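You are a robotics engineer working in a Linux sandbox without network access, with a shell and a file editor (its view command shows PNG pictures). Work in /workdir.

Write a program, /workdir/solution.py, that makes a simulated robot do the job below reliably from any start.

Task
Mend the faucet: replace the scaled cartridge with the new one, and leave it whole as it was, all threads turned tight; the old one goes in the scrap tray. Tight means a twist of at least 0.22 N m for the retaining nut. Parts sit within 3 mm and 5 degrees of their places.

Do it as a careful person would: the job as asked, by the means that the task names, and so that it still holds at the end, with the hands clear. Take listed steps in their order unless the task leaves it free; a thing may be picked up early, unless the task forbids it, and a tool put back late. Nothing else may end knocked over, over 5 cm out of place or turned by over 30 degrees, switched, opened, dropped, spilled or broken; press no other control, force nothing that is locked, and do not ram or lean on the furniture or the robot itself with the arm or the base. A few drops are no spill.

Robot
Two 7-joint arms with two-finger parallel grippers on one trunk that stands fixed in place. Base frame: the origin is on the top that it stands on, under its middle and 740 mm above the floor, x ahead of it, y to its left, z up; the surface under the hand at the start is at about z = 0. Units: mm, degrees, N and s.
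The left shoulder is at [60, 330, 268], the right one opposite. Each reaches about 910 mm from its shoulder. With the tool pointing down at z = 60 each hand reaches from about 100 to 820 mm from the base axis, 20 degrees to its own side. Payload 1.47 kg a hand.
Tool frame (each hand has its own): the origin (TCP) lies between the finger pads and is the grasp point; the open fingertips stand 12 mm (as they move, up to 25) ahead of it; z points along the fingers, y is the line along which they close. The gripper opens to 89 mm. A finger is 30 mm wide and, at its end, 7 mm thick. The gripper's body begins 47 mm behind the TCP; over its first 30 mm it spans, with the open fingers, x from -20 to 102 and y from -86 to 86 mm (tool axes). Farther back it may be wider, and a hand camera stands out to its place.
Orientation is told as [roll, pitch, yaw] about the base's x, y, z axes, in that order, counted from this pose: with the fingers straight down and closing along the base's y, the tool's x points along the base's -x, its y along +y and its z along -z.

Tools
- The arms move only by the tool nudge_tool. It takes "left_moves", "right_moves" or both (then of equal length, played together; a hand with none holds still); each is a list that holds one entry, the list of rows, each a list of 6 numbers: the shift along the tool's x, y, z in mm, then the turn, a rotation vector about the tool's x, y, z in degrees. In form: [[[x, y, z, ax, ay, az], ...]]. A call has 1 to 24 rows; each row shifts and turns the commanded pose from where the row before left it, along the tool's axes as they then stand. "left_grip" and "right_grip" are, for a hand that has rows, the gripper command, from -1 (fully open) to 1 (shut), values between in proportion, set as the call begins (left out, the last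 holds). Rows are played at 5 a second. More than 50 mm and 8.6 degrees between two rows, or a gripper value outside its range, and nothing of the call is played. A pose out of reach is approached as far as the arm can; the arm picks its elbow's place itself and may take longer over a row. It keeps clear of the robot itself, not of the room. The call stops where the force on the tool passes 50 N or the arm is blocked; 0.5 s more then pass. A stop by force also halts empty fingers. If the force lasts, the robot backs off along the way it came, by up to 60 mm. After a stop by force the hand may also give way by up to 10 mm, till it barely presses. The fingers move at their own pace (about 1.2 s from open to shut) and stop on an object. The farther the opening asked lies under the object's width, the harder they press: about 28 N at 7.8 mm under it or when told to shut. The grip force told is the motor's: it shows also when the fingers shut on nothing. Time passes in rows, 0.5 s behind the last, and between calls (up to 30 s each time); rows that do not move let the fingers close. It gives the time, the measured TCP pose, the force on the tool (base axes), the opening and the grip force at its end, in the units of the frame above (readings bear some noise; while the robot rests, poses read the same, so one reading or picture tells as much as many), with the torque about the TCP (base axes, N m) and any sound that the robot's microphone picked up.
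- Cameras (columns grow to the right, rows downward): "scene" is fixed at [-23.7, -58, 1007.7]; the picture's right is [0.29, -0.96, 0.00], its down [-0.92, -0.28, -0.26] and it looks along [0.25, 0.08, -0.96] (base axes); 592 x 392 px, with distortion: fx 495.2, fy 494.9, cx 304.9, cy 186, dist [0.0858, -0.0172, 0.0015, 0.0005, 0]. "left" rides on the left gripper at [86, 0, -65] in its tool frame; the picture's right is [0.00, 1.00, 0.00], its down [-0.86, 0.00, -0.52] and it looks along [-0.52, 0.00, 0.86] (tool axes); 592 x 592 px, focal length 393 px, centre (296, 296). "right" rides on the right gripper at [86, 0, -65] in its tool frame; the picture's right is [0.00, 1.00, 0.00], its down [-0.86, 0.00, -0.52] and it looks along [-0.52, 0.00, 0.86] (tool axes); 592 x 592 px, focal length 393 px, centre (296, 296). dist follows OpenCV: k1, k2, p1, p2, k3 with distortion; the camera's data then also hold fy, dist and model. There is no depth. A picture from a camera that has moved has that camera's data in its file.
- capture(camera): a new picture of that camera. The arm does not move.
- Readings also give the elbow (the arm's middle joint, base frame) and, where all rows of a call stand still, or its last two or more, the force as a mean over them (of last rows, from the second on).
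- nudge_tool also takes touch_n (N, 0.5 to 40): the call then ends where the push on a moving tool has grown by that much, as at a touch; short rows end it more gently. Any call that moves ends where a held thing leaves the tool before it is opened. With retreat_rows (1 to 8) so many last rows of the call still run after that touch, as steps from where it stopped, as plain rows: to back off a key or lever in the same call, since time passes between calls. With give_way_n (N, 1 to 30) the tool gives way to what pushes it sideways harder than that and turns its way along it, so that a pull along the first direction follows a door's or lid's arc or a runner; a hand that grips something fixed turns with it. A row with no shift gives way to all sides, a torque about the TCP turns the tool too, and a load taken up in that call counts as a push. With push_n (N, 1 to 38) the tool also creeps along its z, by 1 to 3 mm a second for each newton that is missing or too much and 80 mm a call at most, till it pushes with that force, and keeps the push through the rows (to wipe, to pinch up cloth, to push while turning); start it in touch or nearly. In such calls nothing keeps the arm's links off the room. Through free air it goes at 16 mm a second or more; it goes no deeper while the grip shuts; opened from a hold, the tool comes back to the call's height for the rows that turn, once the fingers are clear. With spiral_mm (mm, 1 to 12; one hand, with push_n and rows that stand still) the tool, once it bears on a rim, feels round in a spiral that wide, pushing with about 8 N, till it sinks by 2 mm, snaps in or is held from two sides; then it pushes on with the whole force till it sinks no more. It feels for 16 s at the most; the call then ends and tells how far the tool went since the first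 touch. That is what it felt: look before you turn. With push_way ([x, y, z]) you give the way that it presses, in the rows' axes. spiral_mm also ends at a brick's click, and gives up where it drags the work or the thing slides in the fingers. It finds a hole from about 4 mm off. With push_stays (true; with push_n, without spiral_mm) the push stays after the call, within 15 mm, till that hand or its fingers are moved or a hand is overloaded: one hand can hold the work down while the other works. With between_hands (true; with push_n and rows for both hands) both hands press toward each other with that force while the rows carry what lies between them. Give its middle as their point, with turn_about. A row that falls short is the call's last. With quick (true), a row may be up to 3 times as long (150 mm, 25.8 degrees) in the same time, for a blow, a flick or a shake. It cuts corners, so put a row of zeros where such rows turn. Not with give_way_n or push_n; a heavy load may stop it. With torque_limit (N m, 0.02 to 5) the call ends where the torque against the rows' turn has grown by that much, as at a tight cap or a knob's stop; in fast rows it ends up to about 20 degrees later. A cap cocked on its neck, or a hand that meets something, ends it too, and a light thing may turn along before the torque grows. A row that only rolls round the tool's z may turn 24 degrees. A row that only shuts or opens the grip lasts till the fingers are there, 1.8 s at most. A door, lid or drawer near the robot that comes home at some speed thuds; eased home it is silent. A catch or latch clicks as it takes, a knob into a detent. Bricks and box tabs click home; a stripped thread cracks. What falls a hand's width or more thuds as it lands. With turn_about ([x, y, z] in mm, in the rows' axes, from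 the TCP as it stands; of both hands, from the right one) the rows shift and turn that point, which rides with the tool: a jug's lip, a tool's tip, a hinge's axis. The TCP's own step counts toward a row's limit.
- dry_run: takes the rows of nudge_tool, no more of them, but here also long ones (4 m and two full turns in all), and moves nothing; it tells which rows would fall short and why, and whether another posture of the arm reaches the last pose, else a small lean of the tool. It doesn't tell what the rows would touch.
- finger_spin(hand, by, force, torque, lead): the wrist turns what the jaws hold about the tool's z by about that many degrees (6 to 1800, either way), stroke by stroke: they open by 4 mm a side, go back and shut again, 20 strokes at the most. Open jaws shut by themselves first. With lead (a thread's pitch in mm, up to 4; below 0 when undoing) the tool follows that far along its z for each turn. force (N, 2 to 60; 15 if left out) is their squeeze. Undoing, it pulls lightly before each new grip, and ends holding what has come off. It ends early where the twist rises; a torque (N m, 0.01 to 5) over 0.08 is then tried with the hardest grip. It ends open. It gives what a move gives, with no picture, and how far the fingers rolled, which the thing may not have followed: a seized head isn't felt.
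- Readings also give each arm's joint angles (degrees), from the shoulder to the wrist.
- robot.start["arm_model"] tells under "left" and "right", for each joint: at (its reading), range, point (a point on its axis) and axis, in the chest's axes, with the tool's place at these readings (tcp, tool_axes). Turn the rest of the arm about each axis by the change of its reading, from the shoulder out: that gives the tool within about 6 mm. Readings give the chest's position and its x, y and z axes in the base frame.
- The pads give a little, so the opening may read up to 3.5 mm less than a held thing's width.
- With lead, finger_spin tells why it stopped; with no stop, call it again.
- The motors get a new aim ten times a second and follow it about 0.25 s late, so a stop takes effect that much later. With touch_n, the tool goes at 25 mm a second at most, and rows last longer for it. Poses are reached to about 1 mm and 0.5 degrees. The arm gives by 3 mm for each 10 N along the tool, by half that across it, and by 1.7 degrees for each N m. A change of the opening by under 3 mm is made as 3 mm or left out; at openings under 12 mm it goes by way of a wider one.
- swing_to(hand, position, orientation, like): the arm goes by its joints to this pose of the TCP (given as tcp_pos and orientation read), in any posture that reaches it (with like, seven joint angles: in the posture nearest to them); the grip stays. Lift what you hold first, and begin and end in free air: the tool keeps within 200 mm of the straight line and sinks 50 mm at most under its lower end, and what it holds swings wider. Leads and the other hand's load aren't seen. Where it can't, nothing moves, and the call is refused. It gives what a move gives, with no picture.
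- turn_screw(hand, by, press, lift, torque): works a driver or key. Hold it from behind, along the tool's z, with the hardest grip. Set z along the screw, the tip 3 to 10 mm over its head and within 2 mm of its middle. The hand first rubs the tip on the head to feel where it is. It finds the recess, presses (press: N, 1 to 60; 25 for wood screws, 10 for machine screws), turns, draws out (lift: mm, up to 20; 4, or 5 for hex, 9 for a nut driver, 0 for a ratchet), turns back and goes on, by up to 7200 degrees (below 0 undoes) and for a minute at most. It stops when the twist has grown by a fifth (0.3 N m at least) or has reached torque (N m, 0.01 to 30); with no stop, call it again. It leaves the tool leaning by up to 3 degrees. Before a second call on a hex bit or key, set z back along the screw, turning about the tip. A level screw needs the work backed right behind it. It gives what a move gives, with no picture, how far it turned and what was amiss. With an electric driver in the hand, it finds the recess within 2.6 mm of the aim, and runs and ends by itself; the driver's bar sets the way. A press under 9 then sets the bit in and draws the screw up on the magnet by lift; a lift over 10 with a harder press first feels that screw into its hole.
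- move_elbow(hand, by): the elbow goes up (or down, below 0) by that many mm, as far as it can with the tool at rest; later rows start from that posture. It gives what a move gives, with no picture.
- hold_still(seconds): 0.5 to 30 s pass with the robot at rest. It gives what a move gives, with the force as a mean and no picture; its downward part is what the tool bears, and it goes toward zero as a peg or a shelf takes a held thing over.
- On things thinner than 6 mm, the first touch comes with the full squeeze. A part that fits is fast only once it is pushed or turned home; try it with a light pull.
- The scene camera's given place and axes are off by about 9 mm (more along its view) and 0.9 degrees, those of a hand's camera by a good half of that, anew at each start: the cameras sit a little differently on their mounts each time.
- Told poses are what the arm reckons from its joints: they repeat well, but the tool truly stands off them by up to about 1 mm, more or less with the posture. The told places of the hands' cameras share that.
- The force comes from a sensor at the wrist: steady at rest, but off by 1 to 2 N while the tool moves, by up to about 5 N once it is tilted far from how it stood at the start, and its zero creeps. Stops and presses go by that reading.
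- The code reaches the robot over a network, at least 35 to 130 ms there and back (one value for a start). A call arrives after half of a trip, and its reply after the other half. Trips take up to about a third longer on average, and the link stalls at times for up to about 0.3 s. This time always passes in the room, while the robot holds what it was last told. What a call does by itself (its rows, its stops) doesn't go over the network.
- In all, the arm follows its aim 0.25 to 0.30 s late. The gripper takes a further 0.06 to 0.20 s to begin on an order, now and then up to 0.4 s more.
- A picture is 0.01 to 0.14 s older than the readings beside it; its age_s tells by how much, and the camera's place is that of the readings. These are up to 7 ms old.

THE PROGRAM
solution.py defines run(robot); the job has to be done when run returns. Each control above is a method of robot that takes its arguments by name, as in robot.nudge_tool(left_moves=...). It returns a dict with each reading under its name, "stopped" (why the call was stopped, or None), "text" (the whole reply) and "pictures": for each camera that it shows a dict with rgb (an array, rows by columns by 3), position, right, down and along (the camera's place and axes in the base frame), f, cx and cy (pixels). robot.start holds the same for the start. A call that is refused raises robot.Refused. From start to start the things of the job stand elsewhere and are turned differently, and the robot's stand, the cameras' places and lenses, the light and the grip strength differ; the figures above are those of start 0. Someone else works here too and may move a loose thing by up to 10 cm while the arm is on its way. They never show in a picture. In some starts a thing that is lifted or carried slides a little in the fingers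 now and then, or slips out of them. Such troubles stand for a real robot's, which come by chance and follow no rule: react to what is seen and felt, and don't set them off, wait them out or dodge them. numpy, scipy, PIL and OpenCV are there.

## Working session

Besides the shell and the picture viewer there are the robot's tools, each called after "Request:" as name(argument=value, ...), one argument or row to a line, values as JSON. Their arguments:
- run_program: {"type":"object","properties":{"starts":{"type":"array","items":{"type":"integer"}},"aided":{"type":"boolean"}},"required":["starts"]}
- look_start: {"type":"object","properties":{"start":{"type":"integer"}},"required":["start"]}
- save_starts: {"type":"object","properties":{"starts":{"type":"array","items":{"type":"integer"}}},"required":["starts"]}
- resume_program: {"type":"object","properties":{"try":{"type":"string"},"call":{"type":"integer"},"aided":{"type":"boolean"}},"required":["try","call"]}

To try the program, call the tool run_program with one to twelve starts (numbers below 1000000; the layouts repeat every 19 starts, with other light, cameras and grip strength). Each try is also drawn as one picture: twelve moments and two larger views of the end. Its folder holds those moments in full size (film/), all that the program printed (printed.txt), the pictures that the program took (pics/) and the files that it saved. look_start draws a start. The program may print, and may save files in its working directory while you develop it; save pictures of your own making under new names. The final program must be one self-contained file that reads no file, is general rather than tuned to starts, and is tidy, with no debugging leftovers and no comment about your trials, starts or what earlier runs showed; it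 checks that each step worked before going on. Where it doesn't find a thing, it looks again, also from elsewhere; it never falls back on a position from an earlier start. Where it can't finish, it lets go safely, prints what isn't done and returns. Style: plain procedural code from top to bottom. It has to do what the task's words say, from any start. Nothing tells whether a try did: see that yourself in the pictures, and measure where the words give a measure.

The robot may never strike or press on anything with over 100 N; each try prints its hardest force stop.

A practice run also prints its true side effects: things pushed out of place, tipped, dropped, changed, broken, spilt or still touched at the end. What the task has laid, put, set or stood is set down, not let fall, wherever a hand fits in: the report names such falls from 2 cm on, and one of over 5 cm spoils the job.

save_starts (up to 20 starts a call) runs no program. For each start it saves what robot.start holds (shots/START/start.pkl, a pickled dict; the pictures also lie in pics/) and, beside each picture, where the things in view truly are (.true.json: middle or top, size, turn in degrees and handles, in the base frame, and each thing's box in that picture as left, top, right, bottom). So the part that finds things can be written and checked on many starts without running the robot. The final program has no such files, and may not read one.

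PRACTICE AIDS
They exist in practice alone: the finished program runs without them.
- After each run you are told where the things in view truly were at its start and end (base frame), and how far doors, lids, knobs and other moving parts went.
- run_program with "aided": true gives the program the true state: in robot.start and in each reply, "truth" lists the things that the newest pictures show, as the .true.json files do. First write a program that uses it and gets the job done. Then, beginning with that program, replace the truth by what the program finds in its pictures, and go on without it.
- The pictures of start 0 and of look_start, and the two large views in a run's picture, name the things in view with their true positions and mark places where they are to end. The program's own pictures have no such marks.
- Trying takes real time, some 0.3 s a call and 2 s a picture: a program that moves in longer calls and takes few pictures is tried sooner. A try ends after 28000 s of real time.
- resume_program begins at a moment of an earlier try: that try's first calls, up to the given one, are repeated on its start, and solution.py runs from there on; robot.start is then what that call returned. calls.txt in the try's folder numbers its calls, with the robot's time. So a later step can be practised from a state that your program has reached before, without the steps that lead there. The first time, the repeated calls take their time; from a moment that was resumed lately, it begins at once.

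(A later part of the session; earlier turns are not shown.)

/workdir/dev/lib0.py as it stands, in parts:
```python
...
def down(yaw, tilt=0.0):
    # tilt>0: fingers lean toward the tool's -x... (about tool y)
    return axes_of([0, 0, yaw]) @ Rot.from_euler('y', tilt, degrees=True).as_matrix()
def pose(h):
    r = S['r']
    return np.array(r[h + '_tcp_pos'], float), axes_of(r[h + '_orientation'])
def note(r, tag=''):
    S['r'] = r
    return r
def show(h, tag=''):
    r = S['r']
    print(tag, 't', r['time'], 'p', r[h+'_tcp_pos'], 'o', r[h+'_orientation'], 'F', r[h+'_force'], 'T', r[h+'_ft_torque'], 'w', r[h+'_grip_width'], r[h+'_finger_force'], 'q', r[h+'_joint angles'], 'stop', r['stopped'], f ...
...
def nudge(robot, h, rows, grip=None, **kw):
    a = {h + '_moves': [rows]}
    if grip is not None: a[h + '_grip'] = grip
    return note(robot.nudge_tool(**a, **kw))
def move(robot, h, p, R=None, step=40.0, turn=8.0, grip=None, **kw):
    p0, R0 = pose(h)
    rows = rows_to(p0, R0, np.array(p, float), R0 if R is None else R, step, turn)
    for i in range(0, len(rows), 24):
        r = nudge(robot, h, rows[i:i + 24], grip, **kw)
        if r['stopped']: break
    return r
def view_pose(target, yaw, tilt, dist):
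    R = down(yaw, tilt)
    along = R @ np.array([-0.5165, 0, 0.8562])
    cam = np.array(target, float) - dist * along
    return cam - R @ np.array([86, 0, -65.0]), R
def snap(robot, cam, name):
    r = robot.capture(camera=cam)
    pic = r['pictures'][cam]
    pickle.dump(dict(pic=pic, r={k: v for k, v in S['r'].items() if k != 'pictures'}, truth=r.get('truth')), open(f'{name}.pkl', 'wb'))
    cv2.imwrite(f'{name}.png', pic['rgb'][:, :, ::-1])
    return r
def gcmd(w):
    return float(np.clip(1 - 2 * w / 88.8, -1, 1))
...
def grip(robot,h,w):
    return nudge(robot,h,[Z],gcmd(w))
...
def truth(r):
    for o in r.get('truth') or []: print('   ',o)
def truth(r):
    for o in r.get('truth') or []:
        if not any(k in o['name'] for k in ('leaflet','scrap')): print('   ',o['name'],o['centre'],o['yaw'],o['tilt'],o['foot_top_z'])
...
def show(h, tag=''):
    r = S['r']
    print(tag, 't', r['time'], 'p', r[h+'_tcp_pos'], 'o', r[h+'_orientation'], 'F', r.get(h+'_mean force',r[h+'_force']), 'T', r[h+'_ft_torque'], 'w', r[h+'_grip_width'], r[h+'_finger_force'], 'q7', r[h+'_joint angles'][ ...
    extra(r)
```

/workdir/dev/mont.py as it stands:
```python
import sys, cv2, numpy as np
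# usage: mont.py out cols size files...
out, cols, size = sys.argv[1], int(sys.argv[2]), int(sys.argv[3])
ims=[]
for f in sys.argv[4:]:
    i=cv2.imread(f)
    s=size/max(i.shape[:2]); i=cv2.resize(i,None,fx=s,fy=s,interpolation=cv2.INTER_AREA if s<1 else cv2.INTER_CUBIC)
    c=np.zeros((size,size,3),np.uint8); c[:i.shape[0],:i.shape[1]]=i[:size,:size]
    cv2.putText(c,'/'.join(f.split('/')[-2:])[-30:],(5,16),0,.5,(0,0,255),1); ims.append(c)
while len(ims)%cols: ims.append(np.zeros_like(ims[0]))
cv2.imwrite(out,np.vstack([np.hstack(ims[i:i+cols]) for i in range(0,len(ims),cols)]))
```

```bash
cd /workdir; r=$(ls -d runs/* | tail -1); grep -v "dome\|lever\|  cartridge" $r/printed.txt | cut -c1-330 | head -30; tail -1 $r/calls.txt; python3 dev/mont.py dev/m.png 4 480 $r/a?.png $r/b?.png
```

```text
back t 156.8 p [202.3, -0.5, 121.1] o [-0.5, 0.2, 79.9] F [-0.17, 0.68, 0.01] T [0.04, 0.08, -0.02] w 32.0 28.4 q7 -35.7
spin t 181.9 p [203.0, 0.0, 122.4] o [0.0, 0.2, -99.7] F [0.35, -0.27, 0.07] T [0.04, 0.07, 0.0] w 48.5 0.2 q7 131.9
   >> fingers rolled: -360.0
   >> strokes: 3
    retaining nut [203.0, 0.0, 95.0] -10.0 0 [84.0, 106.0]
    scaled cartridge [203.0, 1.0, 83.0] -70.0 0 [46.0, 120.0]
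spin t 224.9 p [202.9, 0.4, 124.7] o [-0.1, 0.6, -98.8] F [0.31, -0.24, -0.14] T [0.04, 0.04, -0.01] w 48.5 0.2 q7 132.0
   >> fingers rolled: -360.0
   >> strokes: 4
    retaining nut [203.0, 0.0, 95.0] -9.0 0 [84.0, 106.0]
    scaled cartridge [203.0, 1.0, 83.0] -70.0 0 [46.0, 120.0]
spin t 267.6 p [202.6, -0.5, 126.8] o [-0.2, 0.4, -97.7] F [0.43, -0.18, 0.11] T [0.01, 0.05, 0.0] w 48.5 0.1 q7 132.5
   >> fingers rolled: -360.0
   >> strokes: 4
    retaining nut [203.0, 0.0, 95.0] -8.0 0 [84.0, 106.0]
    scaled cartridge [203.0, 1.0, 83.0] -70.0 0 [46.0, 120.0]
spin t 310.9 p [203.1, 1.1, 127.8] o [-0.3, 0.0, -98.1] F [0.12, -0.14, 0.04] T [0.01, 0.04, -0.01] w 48.5 0.2 q7 131.1
   >> fingers rolled: -360.0
   >> strokes: 4
    retaining nut [203.0, 0.0, 95.0] -9.0 0 [84.0, 106.0]
    scaled cartridge [203.0, 1.0, 83.0] -70.0 0 [46.0, 120.0]
spin t 348.9 p [203.0, -1.0, 131.3] o [0.2, -0.4, 139.8] F [0.65, 0.1, 0.46] T [0.02, 0.01, -0.01] w 11.9 28.0 q7 17.4
   >> fingers rolled: -101.0
   >> strokes: 3
   >> stopped: the grip shut on nothing
    retaining nut [203.0, 0.0, 95.0] -11.0 0 [84.0, 106.0]
    scaled cartridge [202.0, 1.0, 83.0] -71.0 0 [46.0, 120.0]
spin t 395.1 p [202.8, 0.6, 132.5] o [-0.1, 0.1, -120.6] F [0.15, -0.25, -0.15] T [0.01, 0.04, -0.01] w 18.8 0.1 q7 111.5
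   >> fingers rolled: -289.0
   >> strokes: 6
147 417.7 s nudge_tool
```

View /workdir/dev/m.png

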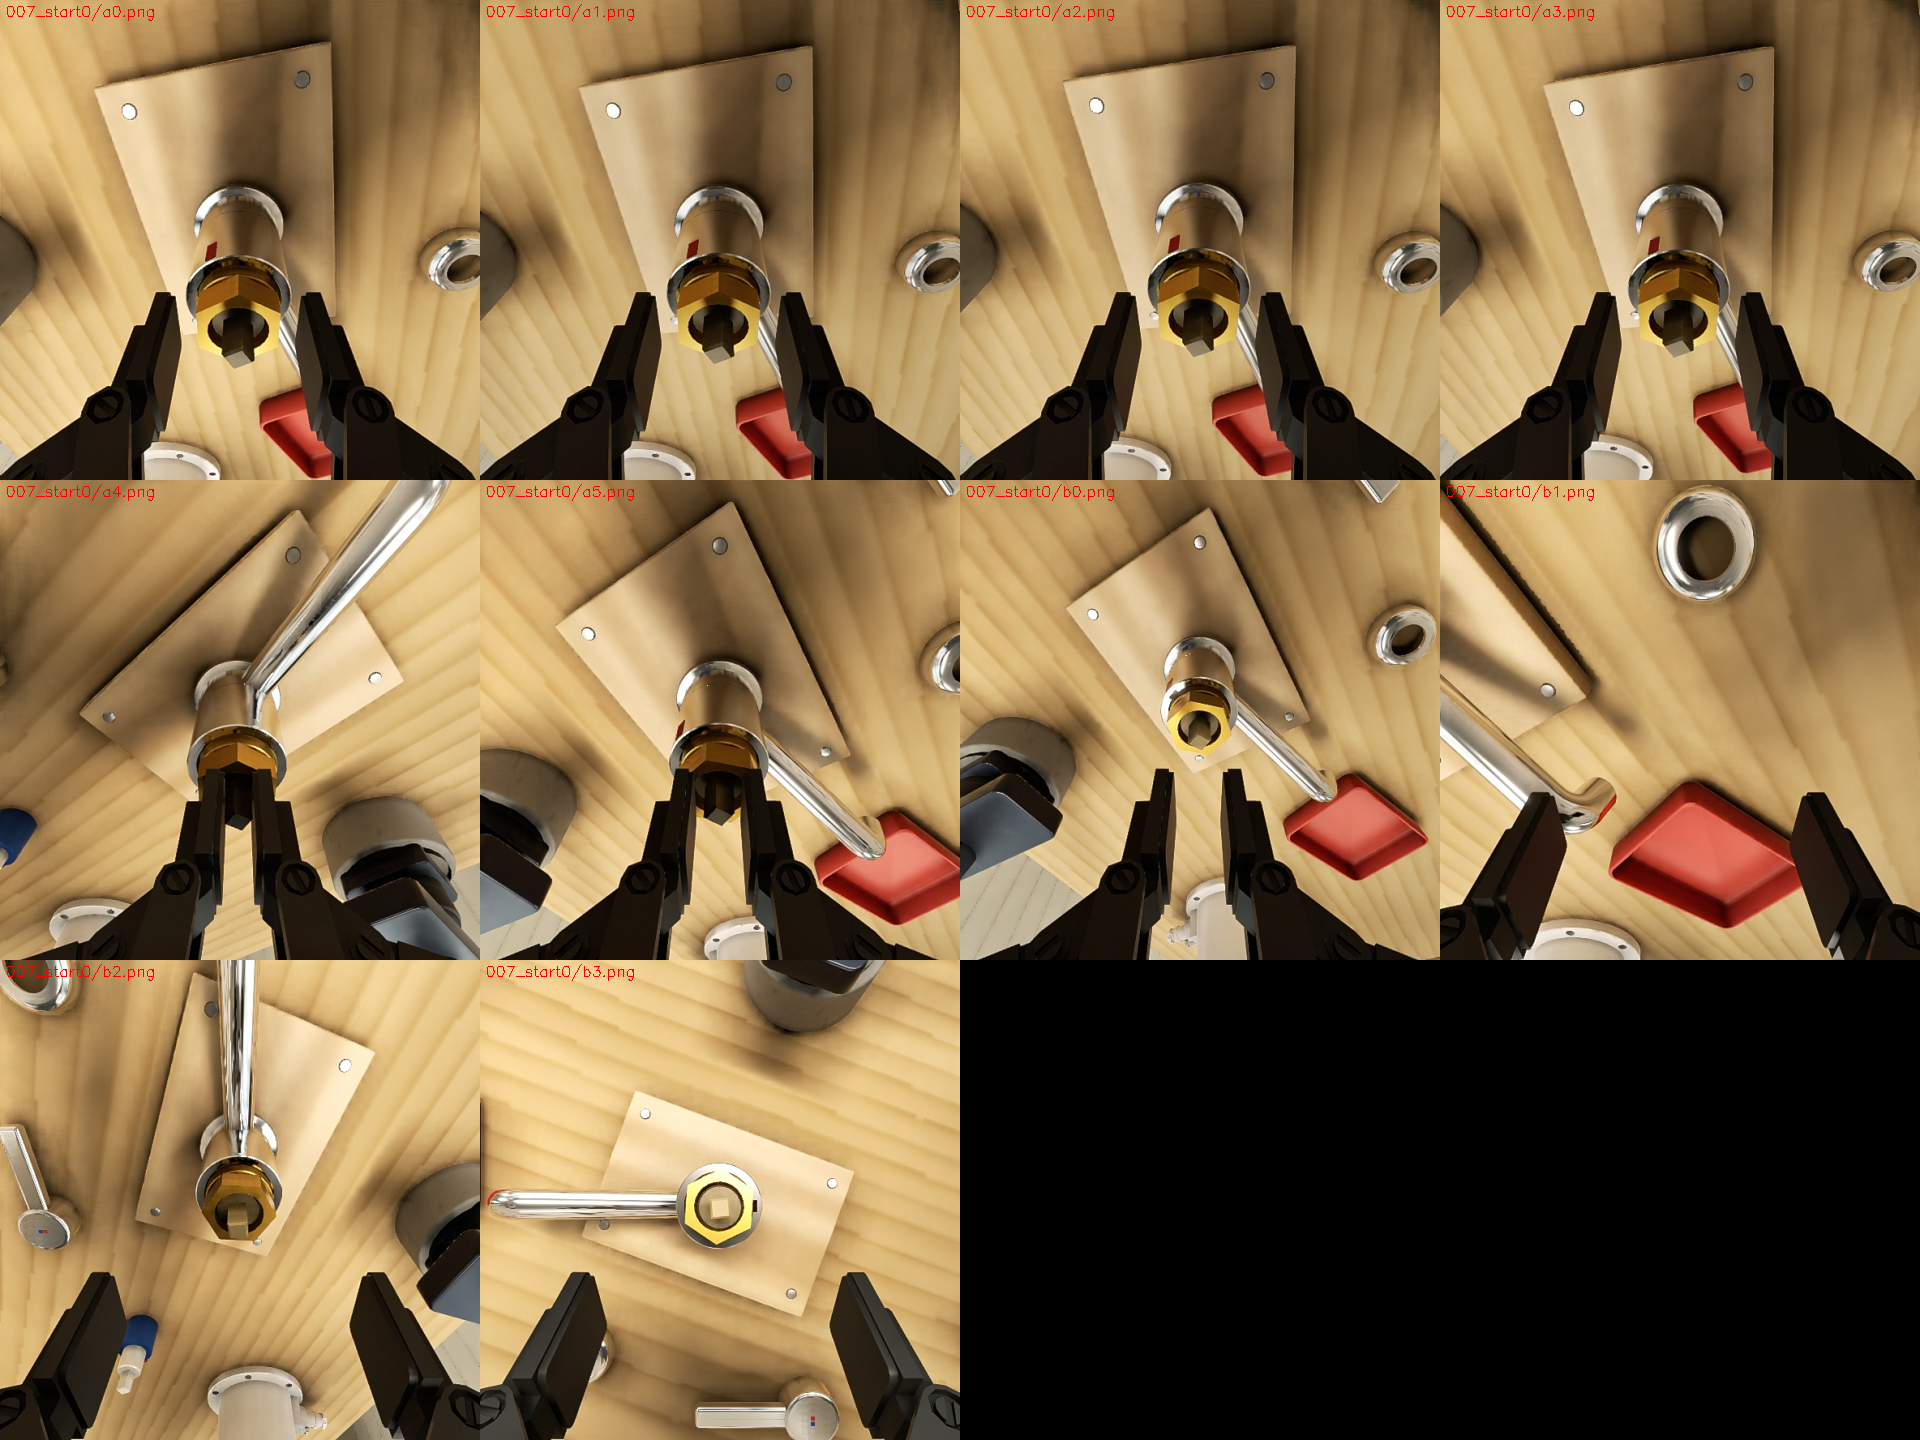

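```bash
cd /workdir; sed -n 118,126p runs/007_start0/calls.txt; cat > dev/e5.py <<'E'
def run(robot):
    note(robot.start)
    h='left'
    F=np.array([203,0,0.])
    show(h)
    r=nudge(robot,h,[[0,0,2,0,0,0],Z,Z]); show(h,'back')
    grip(robot,h,0); show(h,'shut')
    for i in range(14):
        r=nudge(robot,h,[[0,0,-1,0,0,0],Z,Z]); show(h,'pull')
        if r['left_mean force'][2]<-20: break
    truth(snap(robot,h,f'b0'))
E
cat dev/lib0.py dev/e5.py > solution.py
```

```text
118 155.5 s nudge_tool
119 155.6 s capture
120 156.8 s nudge_tool
121 181.9 s finger_spin
122 181.9 s capture
123 224.9 s finger_spin
124 224.9 s capture
125 267.6 s finger_spin
126 267.6 s capture
```

Request:
resume_program(
  try="007_start0",
  call=122,
  aided=true,
)

```text
start 0: the program ran to its end; ended at 201 s after 17 calls; force stops 0; side effects: faucet nut is still touched; picture: runs/008_start0/film.png
truly, at the start (base frame, mm): cartridge middle [229.0, 243.0, 37.0], turned -45.0 degrees; dome cover middle [203.0, 0.0, 97.0], turned -70.0 degrees; faucet lever middle [214.0, -32.0, 119.0], turned -70.0 degrees; faucet scrap top [253.0, -255.0, 4.0], turned -70.0 degrees; leaflet middle [531.0, 85.0, 133.0], turned -87.0 degrees; scrap tray middle [253.0, -255.0, 13.0], turned -70.0 degrees
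truly, at the end (base frame, mm): cartridge middle [229.0, 243.0, 37.0], turned -45.0 degrees; retaining nut middle [203.0, 0.0, 109.0], turned -10.0 degrees; dome cover middle [351.0, -60.0, 9.0], turned -70.0 degrees; faucet lever middle [342.0, 91.0, 12.0], turned -70.0 degrees; scaled cartridge middle [203.0, 1.0, 83.0], turned -70.0 degrees; faucet scrap top [253.0, -255.0, 4.0], turned -70.0 degrees; scrap tray middle [253.0, -255.0, 13.0], turned -70.0 degrees; leaflet middle [531.0, 85.0, 133.0], turned -87.0 degrees
 t 181.9 p [202.7, -0.0, 122.3] o [0.0, 0.2, -99.7] F [0.5, -0.2, 0.0] T [0.03, 0.08, 0.0] w 48.5 0.1 q7 131.9
   >> taken
back t 183.2 p [202.9, -0.2, 120.2] o [0.0, 0.2, -99.7] F [0.39, -0.27, -0.04] T [0.06, 0.05, 0.0] w 48.5 0.0 q7 132.1
shut t 184.6 p [202.7, -0.2, 120.2] o [-0.1, 0.2, -99.7] F [-0.02, -0.16, 0.32] T [0.04, 0.08, 0.0] w 32.0 27.3 q7 132.1
pull t 185.7 p [202.7, -0.2, 120.2] o [-0.1, 0.2, -99.7] F [0.72, -1.28, 0.03] T [0.02, 0.08, -0.01] w 32.0 28.1 q7 132.1
pull t 186.9 p [202.9, 0.0, 122.0] o [0.0, 0.2, -99.7] F [0.6, -0.69, -1.08] T [0.06, 0.06, 0.0] w 32.0 27.6 q7 132.0
pull t 188.1 p [202.6, -0.2, 122.8] o [0.0, 0.2, -99.7] F [0.28, -0.12, -0.55] T [0.02, 0.04, 0.0] w 32.0 27.9 q7 131.9
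pull t 189.3 p [202.7, -0.2, 123.5] o [0.0, 0.2, -99.7] F [0.34, -0.16, -0.65] T [0.01, 0.06, 0.0] w 32.0 27.7 q7 131.9
pull t 190.5 p [202.8, 0.1, 125.0] o [0.0, 0.2, -99.7] F [0.31, -0.17, -0.64] T [0.01, 0.06, -0.01] w 32.0 28.4 q7 131.7
pull t 191.7 p [203.0, 0.0, 125.7] o [0.0, 0.2, -99.7] F [0.34, -0.13, -0.67] T [0.03, 0.05, 0.0] w 32.0 27.7 q7 131.7
pull t 192.9 p [202.7, -0.1, 126.5] o [0.0, 0.2, -99.7] F [0.3, -0.21, -0.82] T [0.03, 0.04, 0.0] w 32.0 27.4 q7 131.6
pull t 194.1 p [202.6, 0.1, 128.1] o [0.0, 0.2, -99.7] F [0.31, -0.33, -0.8] T [0.06, 0.04, -0.01] w 32.0 28.2 q7 131.5
pull t 195.3 p [202.9, -0.0, 128.8] o [0.0, 0.2, -99.7] F [0.26, -0.34, -0.71] T [0.04, 0.02, 0.0] w 32.0 27.9 q7 131.5
pull t 196.4 p [202.6, 0.3, 129.5] o [0.0, 0.2, -99.7] F [0.24, -0.26, -0.73] T [0.03, 0.04, -0.01] w 32.0 28.0 q7 131.4
pull t 197.6 p [202.8, 0.3, 130.9] o [0.0, 0.2, -99.7] F [0.25, -0.35, -0.77] T [0.05, 0.04, 0.0] w 32.0 27.8 q7 131.3
pull t 198.8 p [202.7, 0.2, 131.6] o [0.0, 0.2, -99.7] F [0.22, -0.36, -0.81] T [0.06, 0.04, 0.0] w 32.0 28.0 q7 131.3
pull t 200.0 p [202.6, 0.1, 132.2] o [0.0, 0.2, -99.7] F [0.28, -0.25, -0.85] T [0.04, 0.05, 0.0] w 32.0 27.9 q7 131.2
pull t 201.2 p [202.5, 0.3, 133.9] o [0.0, 0.2, -99.7] F [0.37, -0.23, -0.75] T [0.02, 0.06, -0.01] w 32.0 27.8 q7 131.1
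    cartridge [229.0, 243.0, 37.0] -45.0 0 [0.0, 74.0]
    retaining nut [203.0, 0.0, 109.0] -10.0 0 [98.0, 120.0]
    dome cover [351.0, -60.0, 9.0] -70.0 0 [0.0, 18.0]
    faucet lever [342.0, 91.0, 12.0] -70.0 0 [0.0, 24.0]
    scaled cartridge [203.0, 1.0, 83.0] -70.0 0 [46.0, 120.0]
```

```bash
cd /workdir; cat > dev/e6.py <<'E'
def run(robot):
    note(robot.start)
    h='left'
    F=np.array([203,0,0.])
    yaw=-100
    move(robot,h,F+[0,0,175],down(yaw),step=10); show(h)
    move(robot,h,[360,-150,175],down(-160)); show(h)
    move(robot,h,[360,-150,44],down(-160)); show(h)
    r=nudge(robot,h,[[0,0,1,0,0,0]]*20,touch_n=3); show(h,'touch')
    grip(robot,h,50); show(h)
    move(robot,h,[360,-150,100],down(-160)); show(h)
    truth(snap(robot,h,'a0'))
    move(robot,h,[360,-150,200],down(-160)); show(h)
    move(robot,h,F+[0,0,170],down(110),grip=gcmd(30)); show(h)
    truth(snap(robot,h,'a1'))
    move(robot,h,F+[0,0,128.5],down(110),step=10); show(h)
    grip(robot,h,0); show(h,'shut')
    for i in range(6):
        r=nudge(robot,h,[[0,0,-1,0,0,0],Z,Z]); show(h,'pull')
    for i in range(5):
        r=nudge(robot,h,[[0,0,-5,0,0,0]]*2+[Z,Z]); show(h,'pull')
    truth(snap(robot,h,'a2'))
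    move(robot,h,F+[0,0,200],down(110)); show(h)
    move(robot,h,[253,-255,200],down(110)); show(h)
    move(robot,h,[253,-255,94],down(110)); show(h)
    r=nudge(robot,h,[[0,0,1,0,0,0]]*20,touch_n=3); show(h,'touch')
    grip(robot,h,30); show(h)
    move(robot,h,[253,-255,200],down(110)); show(h)
    truth(snap(robot,h,'a3'))
    for k,(T,yaw,tilt,d) in enumerate([(F+[0,0,80],110,0,150),(F+[0,0,80],20,31,150)]):
        p,R=view_pose(T,yaw,tilt,d)
        move(robot,h,p,R,grip=-1); show(h)
        truth(snap(robot,h,f'b{k}'))
    move(robot,h,F+[0,0,180],down(20)); show(h)
    C=np.array([229,243,0.])
    move(robot,h,C+[0,0,180],down(135),grip=gcmd(30)); show(h)
    move(robot,h,C+[0,0,82.5],down(135),step=20); show(h)
    truth(snap(robot,h,'b2'))
    grip(robot,h,0); show(h,'shut')
    move(robot,h,C+[0,0,200],down(135),step=20); show(h)
    truth(snap(robot,h,'b3'))
    move(robot,h,F+[0,0,200],down(110),step=30); show(h)
    move(robot,h,F+[0,0,175],down(110),step=10); show(h)
    truth(snap(robot,h,'b4'))
E
cat dev/lib0.py dev/e6.py > solution.py; tail -1 runs/008_start0/calls.txt
```

```text
139 201.3 s capture
```

Request:
resume_program(
  try="008_start0",
  call=139,
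  aided=true,
)

```text
start 0: the program ran to its end; ended at 264 s after 45 calls; force stops 0; side effects: faucet cartridge is still touched; picture: runs/009_start0/film.png
truly, at the start (base frame, mm): cartridge middle [229.0, 243.0, 37.0], turned -45.0 degrees; dome cover middle [203.0, 0.0, 97.0], turned -70.0 degrees; faucet lever middle [214.0, -32.0, 119.0], turned -70.0 degrees; faucet scrap top [253.0, -255.0, 4.0], turned -70.0 degrees; leaflet middle [531.0, 85.0, 133.0], turned -87.0 degrees; scrap tray middle [253.0, -255.0, 13.0], turned -70.0 degrees
truly, at the end (base frame, mm): cartridge middle [203.0, 1.0, 130.0], turned -70.0 degrees; retaining nut middle [352.0, -142.0, 11.0], turned -67.0 degrees; dome cover middle [351.0, -60.0, 9.0], turned -70.0 degrees; faucet lever middle [342.0, 91.0, 12.0], turned -70.0 degrees; scaled cartridge middle [255.0, -254.0, 41.0], turned -70.0 degrees; faucet scrap top [253.0, -255.0, 4.0], turned -70.0 degrees; scrap tray middle [253.0, -255.0, 13.0], turned -70.0 degrees; leaflet middle [531.0, 85.0, 133.0], turned -87.0 degrees
0] w 8.9 28.3 q7 4.1
   >> stopped in row 12 (left hand): the force on the tool changed by as much as was asked; the commanded pose now lies on the row's line, as far along as the tool got
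 t 243.6 p [254.1, -255.2, 85.8] o [-0.3, 0.2, 110.1] F [0.23, -0.3, 0.19] T [0.04, 0.04, 0.0] w 30.0 0.1 q7 4.1
 t 244.9 p [253.4, -254.8, 200.4] o [0.2, 0.2, 110.0] F [0.1, -0.2, 0.0] T [0.04, 0.02, 0.0] w 30.0 0.1 q7 3.5
    cartridge [229.0, 243.0, 37.0] -45.0 0 [0.0, 74.0]
    retaining nut [352.0, -142.0, 11.0] -67.0 0 [0.0, 22.0]
    dome cover [351.0, -60.0, 9.0] -70.0 0 [0.0, 18.0]
    faucet lever [342.0, 91.0, 12.0] -70.0 0 [0.0, 24.0]
    scaled cartridge [255.0, -254.0, 41.0] -70.0 0 [4.0, 78.0]
 t 247.0 p [199.6, 8.7, 144.6] o [0.1, -0.1, 110.0] F [0.6, -0.1, 0.1] T [0.02, 0.08, 0.0] w 88.8 0.0 q7 -4.6
    cartridge [229.0, 243.0, 37.0] -45.0 0 [0.0, 74.0]
    dome cover [351.0, -60.0, 9.0] -70.0 0 [0.0, 18.0]
    faucet lever [342.0, 91.0, 12.0] -70.0 0 [0.0, 24.0]
 t 250.2 p [241.2, 13.4, 130.4] o [0.1, 31.0, 20.0] F [0.2, -0.3, 0.0] T [0.05, 0.02, -0.02] w 88.8 0.1 q7 -134.1
    cartridge [229.0, 243.0, 37.0] -45.0 0 [0.0, 74.0]
    retaining nut [352.0, -142.0, 11.0] -67.0 0 [0.0, 22.0]
    dome cover [351.0, -60.0, 9.0] -70.0 0 [0.0, 18.0]
    faucet lever [342.0, 91.0, 12.0] -70.0 0 [0.0, 24.0]
 t 251.7 p [203.0, 0.6, 179.6] o [0.1, -0.1, 20.2] F [0.2, -0.3, -0.2] T [0.04, 0.03, 0.0] w 88.8 0.0 q7 -89.8
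 t 255.3 p [229.4, 242.6, 179.6] o [0.1, 0.1, 135.0] F [0.1, -0.5, -0.1] T [0.07, 0.0, -0.01] w 30.0 0.0 q7 -12.9
 t 256.9 p [228.9, 242.5, 82.3] o [0.2, 0.0, 134.9] F [0.2, -0.3, 0.0] T [0.04, 0.04, 0.0] w 30.0 0.0 q7 -3.0
    cartridge [229.0, 243.0, 37.0] -45.0 0 [0.0, 74.0]
    dome cover [351.0, -60.0, 9.0] -70.0 0 [0.0, 18.0]
shut t 258.6 p [229.0, 242.5, 82.4] o [0.1, 0.0, 134.9] F [0.22, -0.31, -0.09] T [0.04, 0.06, 0.0] w 8.9 27.6 q7 -2.9
 t 260.4 p [227.9, 242.5, 200.3] o [-0.3, -0.1, 134.9] F [0.3, 0.0, -0.5] T [0.01, 0.05, 0.0] w 8.9 27.7 q7 -2.1
    cartridge [228.0, 243.0, 155.0] -45.0 1 [118.0, 193.0]
    dome cover [351.0, -60.0, 9.0] -70.0 0 [0.0, 18.0]
 t 262.8 p [204.0, -0.1, 200.0] o [0.0, 0.1, 109.9] F [0.3, -0.2, -0.4] T [0.01, 0.05, 0.0] w 8.9 28.1 q7 -2.7
 t 264.0 p [202.3, 0.6, 175.1] o [0.0, 0.1, 110.0] F [0.4, -0.2, -0.4] T [0.04, 0.06, 0.0] w 8.9 28.3 q7 -2.6
    cartridge [203.0, 1.0, 130.0] -70.0 0 [93.0, 167.0]
    dome cover [351.0, -60.0, 9.0] -70.0 0 [0.0, 18.0]
    faucet lever [342.0, 91.0, 12.0] -70.0 0 [0.0, 24.0]
```

```bash
cd /workdir; r=$(ls -d runs/* | tail -1); grep -v "dome\|lever\|  cartridge" $r/printed.txt | cut -c1-330 | head -42; tail -1 $r/calls.txt; python3 dev/mont.py dev/m.png 3 592 $r/a?.png $r/b?.png
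```

```text
 t 203.1 p [202.9, -0.4, 175.6] o [0.0, 0.1, -100.2] F [0.4, -0.2, -0.5] T [0.02, 0.06, -0.01] w 32.0 27.8 q7 129.1
 t 205.3 p [352.8, -142.0, 175.1] o [0.1, 0.1, -156.8] F [0.2, -0.1, -0.7] T [0.02, 0.04, -0.01] w 32.0 27.3 q7 95.4
   >> left hand out of reach, approached as far as the arm can: row 8 (row 8: the arm would meet the other arm; short by 11.0 mm and 3.0 degrees)
 t 206.7 p [354.1, -143.4, 153.3] o [0.0, -0.1, -157.1] F [0.4, -0.2, -0.7] T [0.03, 0.05, 0.0] w 32.0 27.5 q7 86.2
   >> left hand out of reach, approached as far as the arm can: row 1 (row 1: the arm would meet the other arm; short by 11.0 mm and 0.0 degrees)
touch t 211.2 p [353.7, -142.6, 132.4] o [0.0, -0.1, -157.1] F [0.2, -0.3, -0.6] T [0.05, 0.03, 0.0] w 32.0 27.6 q7 86.7
 t 212.4 p [353.7, -142.5, 132.8] o [0.0, -0.1, -157.1] F [0.15, -0.31, -0.05] T [0.05, 0.01, 0.0] w 50.5 0.0 q7 86.7
   >> heard: thud
 t 213.2 p [353.7, -142.5, 132.8] o [0.0, -0.1, -157.1] F [0.1, -0.2, 0.1] T [0.04, 0.02, 0.0] w 50.5 0.0 q7 86.7
   >> left hand out of reach, approached as far as the arm can: row 1 (row 1: the arm would meet the other arm; short by 34.0 mm and 3.0 degrees)
    retaining nut [352.0, -142.0, 11.0] -67.0 0 [0.0, 22.0]
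 t 214.1 p [353.6, -142.8, 133.8] o [0.0, -0.1, -157.1] F [0.2, -0.2, 0.0] T [0.04, 0.04, 0.0] w 50.5 0.1 q7 86.7
   >> left hand out of reach, approached as far as the arm can: row 1 (row 1: the arm would meet the other arm; short by 33.0 mm and 1.0 degrees)
 t 217.1 p [203.4, 0.1, 170.1] o [-0.3, 0.3, 109.8] F [0.2, -0.3, -0.2] T [0.06, 0.03, 0.0] w 30.4 0.0 q7 -11.1
    scaled cartridge [203.0, 1.0, 83.0] -70.0 0 [46.0, 120.0]
 t 218.8 p [202.8, 0.1, 127.9] o [-0.1, -0.1, 110.0] F [0.3, -0.4, -0.2] T [0.06, 0.05, 0.0] w 30.4 0.1 q7 -9.6
shut t 220.2 p [202.8, 0.4, 128.1] o [-0.1, -0.1, 110.0] F [0.35, -0.23, 0.09] T [0.04, 0.04, 0.0] w 8.9 28.5 q7 -9.6
pull t 221.4 p [203.0, 0.1, 129.0] o [-0.1, -0.1, 110.0] F [0.35, -0.25, 0.04] T [0.04, 0.06, 0.0] w 8.9 28.1 q7 -9.7
pull t 222.5 p [202.9, 0.3, 129.7] o [-0.1, -0.1, 110.0] F [0.27, -0.2, -0.03] T [0.04, 0.04, 0.0] w 8.9 27.8 q7 -9.7
pull t 223.7 p [203.1, 0.1, 130.8] o [-0.1, -0.1, 110.0] F [0.25, -0.25, -0.51] T [0.04, 0.04, 0.0] w 8.9 27.3 q7 -9.8
pull t 224.9 p [202.8, 0.4, 132.2] o [-0.1, -0.1, 110.0] F [0.25, -0.37, -0.47] T [0.05, 0.04, -0.01] w 8.9 28.4 q7 -9.8
pull t 226.1 p [203.0, 0.4, 132.9] o [-0.1, -0.1, 110.0] F [0.27, -0.43, -0.49] T [0.07, 0.05, -0.01] w 8.9 27.6 q7 -9.8
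pull t 227.3 p [202.9, 0.4, 133.5] o [-0.1, -0.1, 110.0] F [0.22, -0.35, -0.49] T [0.04, 0.03, -0.01] w 8.9 27.9 q7 -9.9
pull t 228.7 p [203.0, -0.1, 143.9] o [-0.1, -0.1, 110.0] F [0.27, -0.33, -0.6] T [0.05, 0.04, -0.01] w 8.9 27.7 q7 -10.2
pull t 230.1 p [203.0, 0.3, 153.8] o [-0.1, -0.1, 110.0] F [0.05, -0.24, -0.58] T [0.05, 0.01, -0.01] w 8.9 27.6 q7 -10.5
pull t 231.5 p [202.8, 0.1, 164.1] o [-0.1, -0.1, 110.0] F [0.22, -0.11, -0.39] T [0.03, 0.04, -0.01] w 8.9 28.1 q7 -10.7
pull t 232.8 p [203.0, 0.3, 174.0] o [-0.1, -0.1, 110.0] F [0.07, -0.1, -0.5] T [0.04, 0.02, -0.01] w 8.9 27.8 q7 -11.0
pull t 234.2 p [202.8, 0.2, 184.2] o [-0.1, -0.1, 110.0] F [0.26, -0.28, -0.55] T [0.06, 0.03, -0.01] w 8.9 28.0 q7 -11.1
    scaled cartridge [203.0, 1.0, 139.0] -70.0 0 [102.0, 176.0]
 t 235.3 p [203.1, 0.3, 199.9] o [0.4, 0.1, 110.0] F [0.4, -0.3, -0.5] T [0.04, 0.06, 0.0] w 8.9 27.7 q7 -11.8
 t 237.5 p [252.7, -255.5, 198.7] o [-0.1, -0.3, 110.0] F [0.3, -0.4, -0.8] T [0.06, 0.05, 0.0] w 8.9 27.9 q7 10.7
 t 239.2 p [253.8, -255.1, 95.0] o [-0.4, 0.2, 110.1] F [0.2, -0.2, -0.1] T [0.03, 0.04, 0.01] w 8.9 27.7 q7 4.1
touch t 242.2 p [254.1, -255.2, 85.8] o [-0.3, 0.2, 110.0] F [0.3, -0.4, 0.5] T [0.05, 0.05, 0.0] w 8.9 28.3 q7 4.1
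   >> stopped in row 12 (left hand): the force on the tool changed by as much as was asked; the commanded pose now lies on the row's line, as far along as the tool got
 t 243.6 p [254.1, -255.2, 85.8] o [-0.3, 0.2, 110.1] F [0.23, -0.3, 0.19] T [0.04, 0.04, 0.0] w 30.0 0.1 q7 4.1
 t 244.9 p [253.4, -254.8, 200.4] o [0.2, 0.2, 110.0] F [0.1, -0.2, 0.0] T [0.04, 0.02, 0.0] w 30.0 0.1 q7 3.5
    retaining nut [352.0, -142.0, 11.0] -67.0 0 [0.0, 22.0]
    scaled cartridge [255.0, -254.0, 41.0] -70.0 0 [4.0, 78.0]
 t 247.0 p [199.6, 8.7, 144.6] o [0.1, -0.1, 110.0] F [0.6, -0.1, 0.1] T [0.02, 0.08, 0.0] w 88.8 0.0 q7 -4.6
 t 250.2 p [241.2, 13.4, 130.4] o [0.1, 31.0, 20.0] F [0.2, -0.3, 0.0] T [0.05, 0.02, -0.02] w 88.8 0.1 q7 -134.1
    retaining nut [352.0, -142.0, 11.0] -67.0 0 [0.0, 22.0]
 t 251.7 p [203.0, 0.6, 179.6] o [0.1, -0.1, 20.2] F [0.2, -0.3, -0.2] T [0.04, 0.03, 0.0] w 88.8 0.0 q7 -89.8
184 264.1 s capture
```

View /workdir/dev/m.png

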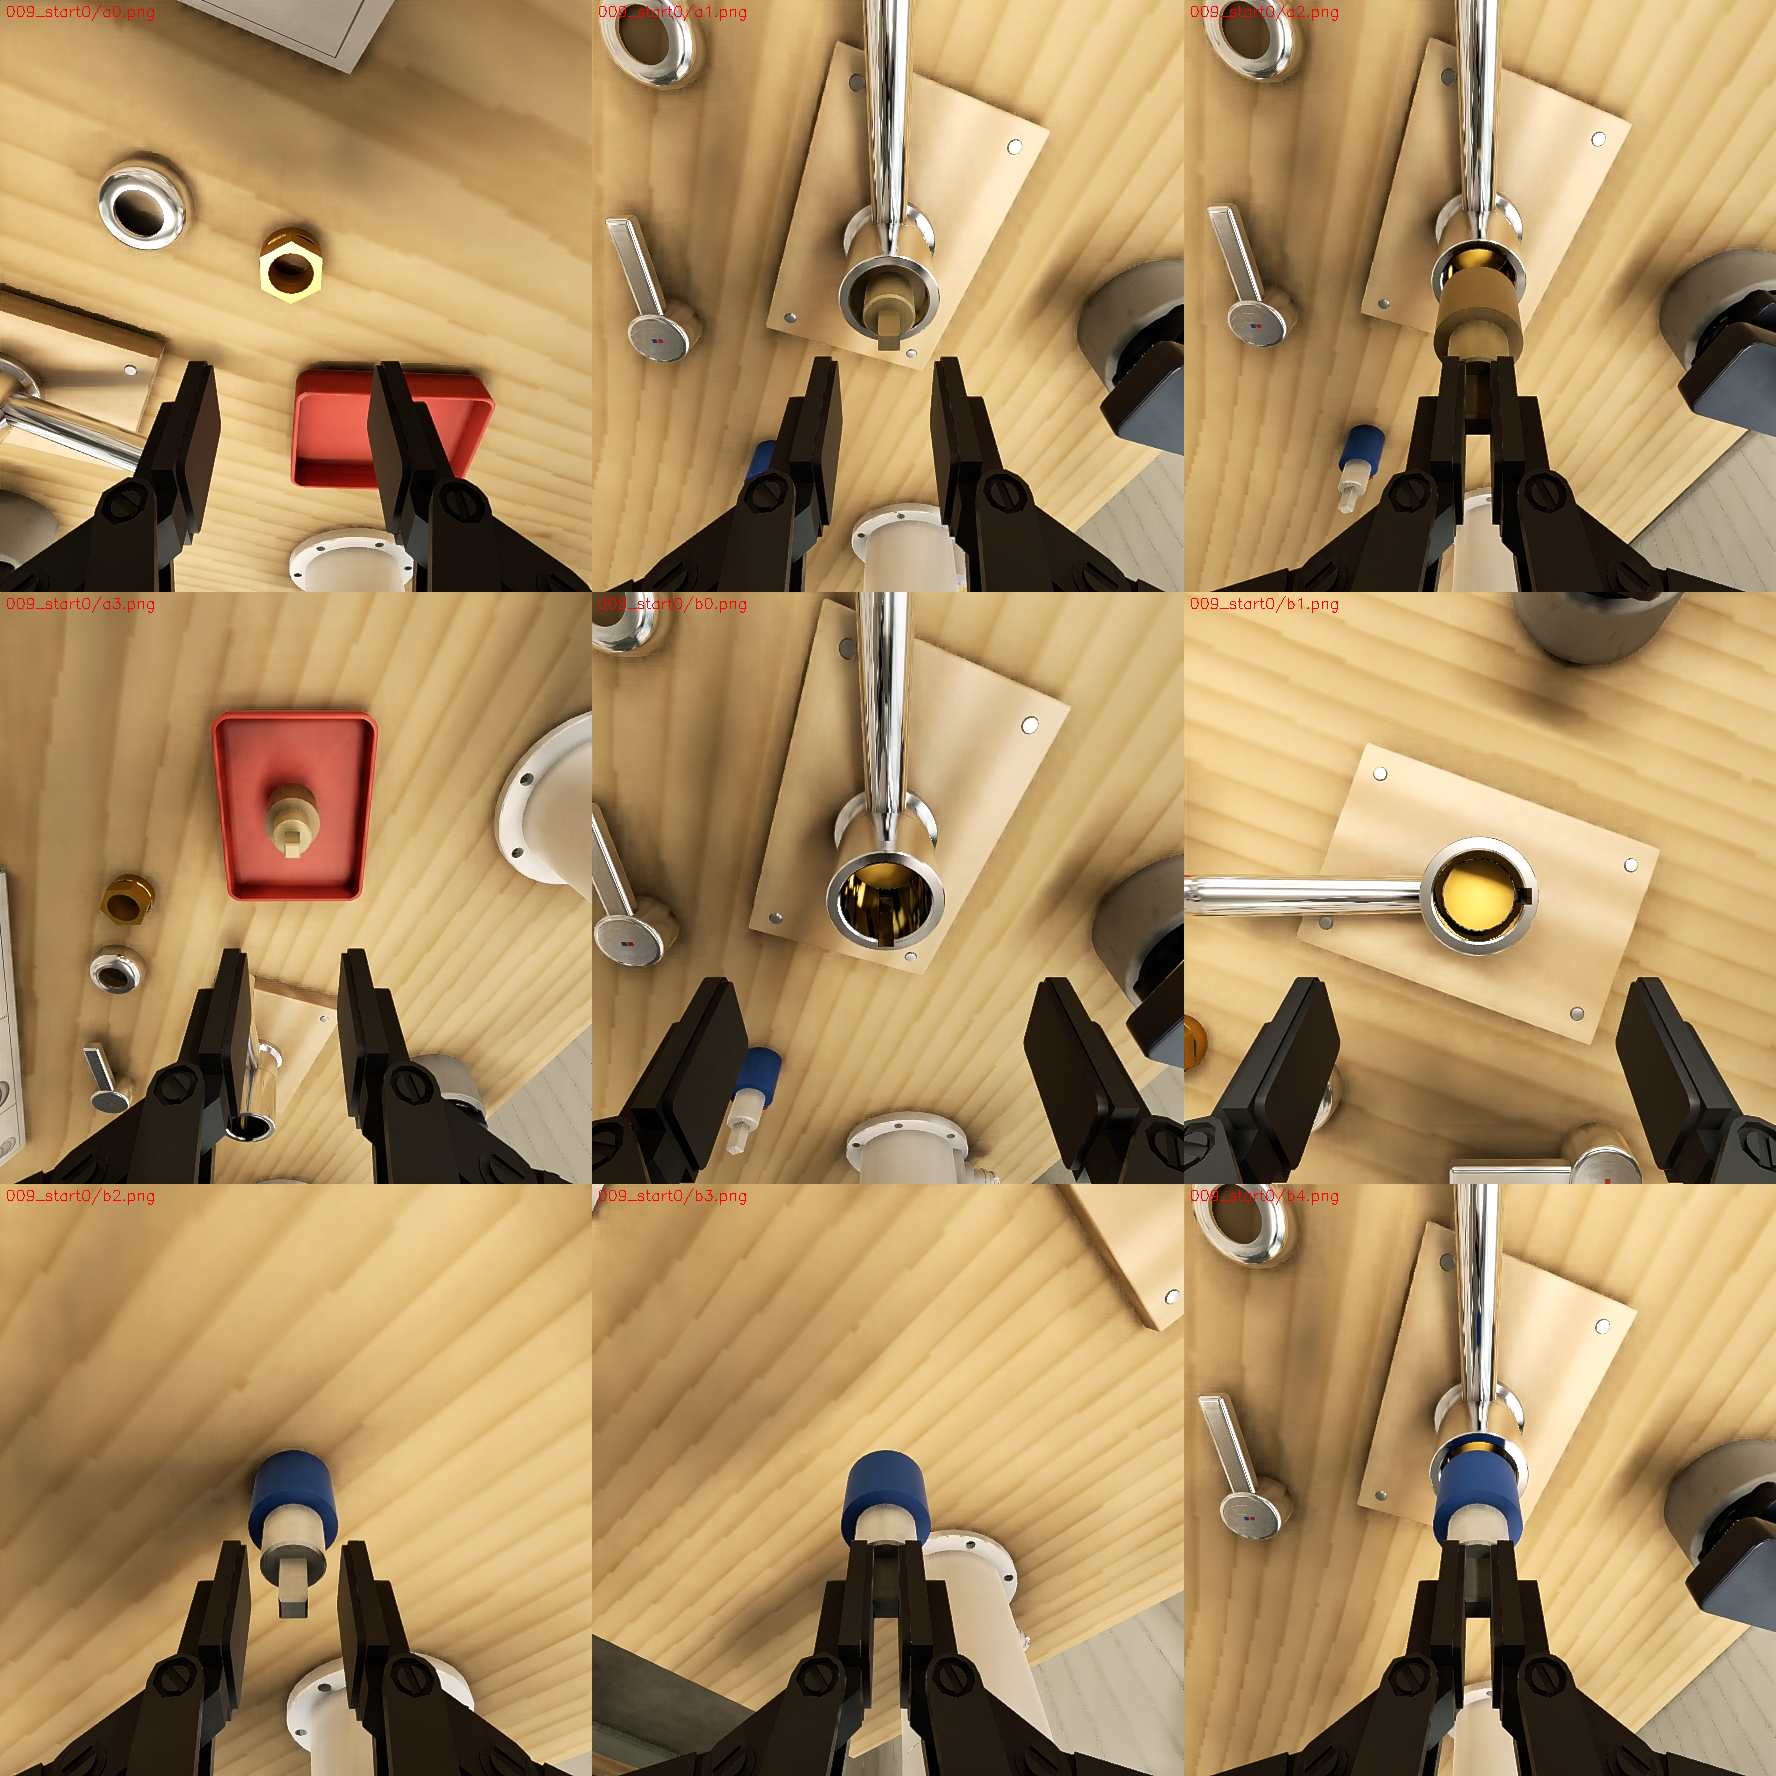

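```bash
cd /workdir; cat > dev/e7.py <<'E'
def run(robot):
    note(robot.start)
    h='left'
    F=np.array([203,0,0.])
    for dx,dy,dyaw in [(1,0,0),(2,0,0),(3,0,0),(0,-2,0),(0,0,6),(0,0,12),(0,0,0)]:
        move(robot,h,F+[dx,dy,174],down(110+dyaw),step=10); show(h,f'--- {dx} {dy} {dyaw}')
        r=nudge(robot,h,[[0,0,2,0,0,0]]*24,touch_n=6); show(h,'touch')
        nudge(robot,h,[Z]*3); show(h)
    for i in range(3):
        r=nudge(robot,h,[[0,0,1,0,0,0],Z,Z]); show(h,'push')
    r=nudge(robot,h,[[0,0,-3,0,0,0],Z,Z]); show(h,'back')
    for i in range(8):
        r=nudge(robot,h,[[0,0,0,0,0,2],Z,Z]); show(h,'turn')
        if abs(r['left_ft_torque'][2])>0.08: break
    truth(snap(robot,h,'a0'))
    move(robot,h,pose(h)[0],down(110))
    for i in range(8):
        r=nudge(robot,h,[[0,0,0,0,0,-2],Z,Z]); show(h,'turn')
        if abs(r['left_ft_torque'][2])>0.08: break
    truth(snap(robot,h,'a1'))
    move(robot,h,pose(h)[0],down(110))
    grip(robot,h,30); show(h)
    move(robot,h,F+[0,0,180],down(110),step=20); show(h)
    truth(snap(robot,h,'a2'))
    move(robot,'right',[300,-520,350]); show('right')
E
cat dev/lib0.py dev/e7.py > solution.py; sed -i 's/if not any(k in o\[.name.\] for k in (.leaflet.,.scrap.))/if not any(k in o["name"] for k in ("leaflet","scrap","scaled"))/' dev/lib0.py solution.py
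```

```text
(no output)
```

Request:
resume_program(
  try="009_start0",
  call=184,
  aided=true,
)

```text
start 0: the program ran to its end; ended at 329 s after 49 calls; force stops 0; side effects: none; picture: runs/010_start0/film.png
truly, at the start (base frame, mm): cartridge middle [229.0, 243.0, 37.0], turned -45.0 degrees; dome cover middle [203.0, 0.0, 97.0], turned -70.0 degrees; faucet lever middle [214.0, -32.0, 119.0], turned -70.0 degrees; faucet scrap top [253.0, -255.0, 4.0], turned -70.0 degrees; leaflet middle [531.0, 85.0, 133.0], turned -87.0 degrees; scrap tray middle [253.0, -255.0, 13.0], turned -70.0 degrees
truly, at the end (base frame, mm): cartridge middle [203.0, 1.0, 83.0], turned -70.0 degrees; retaining nut middle [352.0, -142.0, 11.0], turned -67.0 degrees; dome cover middle [351.0, -60.0, 9.0], turned -70.0 degrees; faucet lever middle [342.0, 91.0, 12.0], turned -70.0 degrees; scaled cartridge middle [255.0, -254.0, 41.0], turned -70.0 degrees; faucet scrap top [253.0, -255.0, 4.0], turned -70.0 degrees; scrap tray middle [253.0, -255.0, 13.0], turned -70.0 degrees; leaflet middle [531.0, 85.0, 133.0], turned -87.0 degrees
-6.8
turn t 305.4 p [202.9, -0.5, 168.9] o [-0.1, 0.1, 104.1] F [0.32, -0.08, -0.28] T [0.06, 0.06, 0.0] w 8.9 28.4 q7 -8.9
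turn t 306.6 p [203.0, -0.5, 168.8] o [-0.1, 0.1, 102.2] F [0.27, 0.0, -0.04] T [0.03, 0.04, 0.0] w 8.9 28.0 q7 -10.8
turn t 307.8 p [202.9, -0.4, 168.7] o [-0.1, 0.1, 100.3] F [0.21, -0.07, -0.28] T [0.02, 0.05, -0.01] w 8.9 27.7 q7 -12.7
turn t 309.0 p [202.9, -0.4, 168.6] o [0.0, 0.0, 98.3] F [0.16, 0.06, -0.17] T [0.05, 0.05, 0.0] w 8.9 28.0 q7 -14.6
turn t 310.2 p [202.8, -0.3, 168.5] o [0.0, 0.0, 96.3] F [0.12, 0.23, -0.04] T [0.06, 0.03, 0.0] w 8.9 27.5 q7 -16.5
turn t 311.4 p [202.8, -0.2, 168.4] o [0.0, -0.1, 94.0] F [0.21, -0.06, -0.46] T [0.03, 0.02, 0.0] w 8.9 28.2 q7 -18.7
    cartridge [203.0, 0.0, 123.0] -87.0 1 [86.0, 160.0]
    dome cover [351.0, -60.0, 9.0] -70.0 0 [0.0, 18.0]
    faucet lever [342.0, 91.0, 12.0] -70.0 0 [0.0, 24.0]
turn t 313.9 p [203.1, 0.1, 168.7] o [0.0, -0.1, 111.8] F [0.19, -0.16, -0.43] T [0.01, 0.03, 0.0] w 8.9 27.5 q7 -1.8
turn t 315.1 p [203.1, -0.0, 168.6] o [0.0, -0.1, 114.0] F [-0.01, 0.01, -0.3] T [0.01, 0.03, -0.01] w 8.9 27.8 q7 0.3
turn t 316.2 p [203.0, 0.3, 169.0] o [0.1, 0.4, 116.3] F [0.21, -0.24, -0.58] T [0.04, 0.03, 0.0] w 8.9 27.7 q7 2.4
turn t 317.4 p [203.0, 0.3, 168.8] o [0.1, 0.4, 117.8] F [0.24, -0.41, -0.45] T [0.05, 0.03, 0.0] w 8.9 27.5 q7 3.8
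turn t 318.6 p [203.0, 0.3, 168.6] o [0.1, 0.3, 120.0] F [0.1, -0.06, -0.34] T [0.03, 0.04, -0.01] w 8.9 28.4 q7 5.9
turn t 319.8 p [203.0, 0.4, 169.3] o [0.1, 0.4, 122.0] F [0.21, -0.28, -0.47] T [0.05, 0.03, -0.01] w 8.9 28.0 q7 7.9
turn t 321.0 p [203.0, 0.4, 169.0] o [0.1, 0.3, 124.0] F [0.25, -0.14, -0.52] T [0.0, 0.02, -0.01] w 8.9 27.1 q7 9.8
turn t 322.2 p [203.0, 0.4, 168.8] o [0.1, 0.3, 126.2] F [0.22, -0.08, -0.67] T [0.0, 0.04, 0.0] w 8.9 27.9 q7 11.9
    cartridge [203.0, 0.0, 124.0] -54.0 1 [87.0, 161.0]
    dome cover [351.0, -60.0, 9.0] -70.0 0 [0.0, 18.0]
    faucet lever [342.0, 91.0, 12.0] -70.0 0 [0.0, 24.0]
 t 324.9 p [203.0, -0.1, 168.9] o [-0.1, 0.0, 110.0] F [0.11, -0.01, -0.11] T [0.01, 0.03, 0.0] w 30.0 0.1 q7 -3.7
 t 325.6 p [203.0, 0.4, 179.3] o [-0.1, -0.1, 110.0] F [0.3, -0.2, -0.4] T [0.03, 0.04, -0.01] w 30.0 0.0 q7 -3.8
    cartridge [203.0, 1.0, 83.0] -70.0 0 [46.0, 120.0]
    dome cover [351.0, -60.0, 9.0] -70.0 0 [0.0, 18.0]
    faucet lever [342.0, 91.0, 12.0] -70.0 0 [0.0, 24.0]
 t 328.9 p [301.7, -519.6, 350.0] o [0.0, -0.1, 0.0] F [0.2, 0.4, -0.1] T [-0.07, 0.01, 0.0] w 88.8 0.1 q7 -165.3
```

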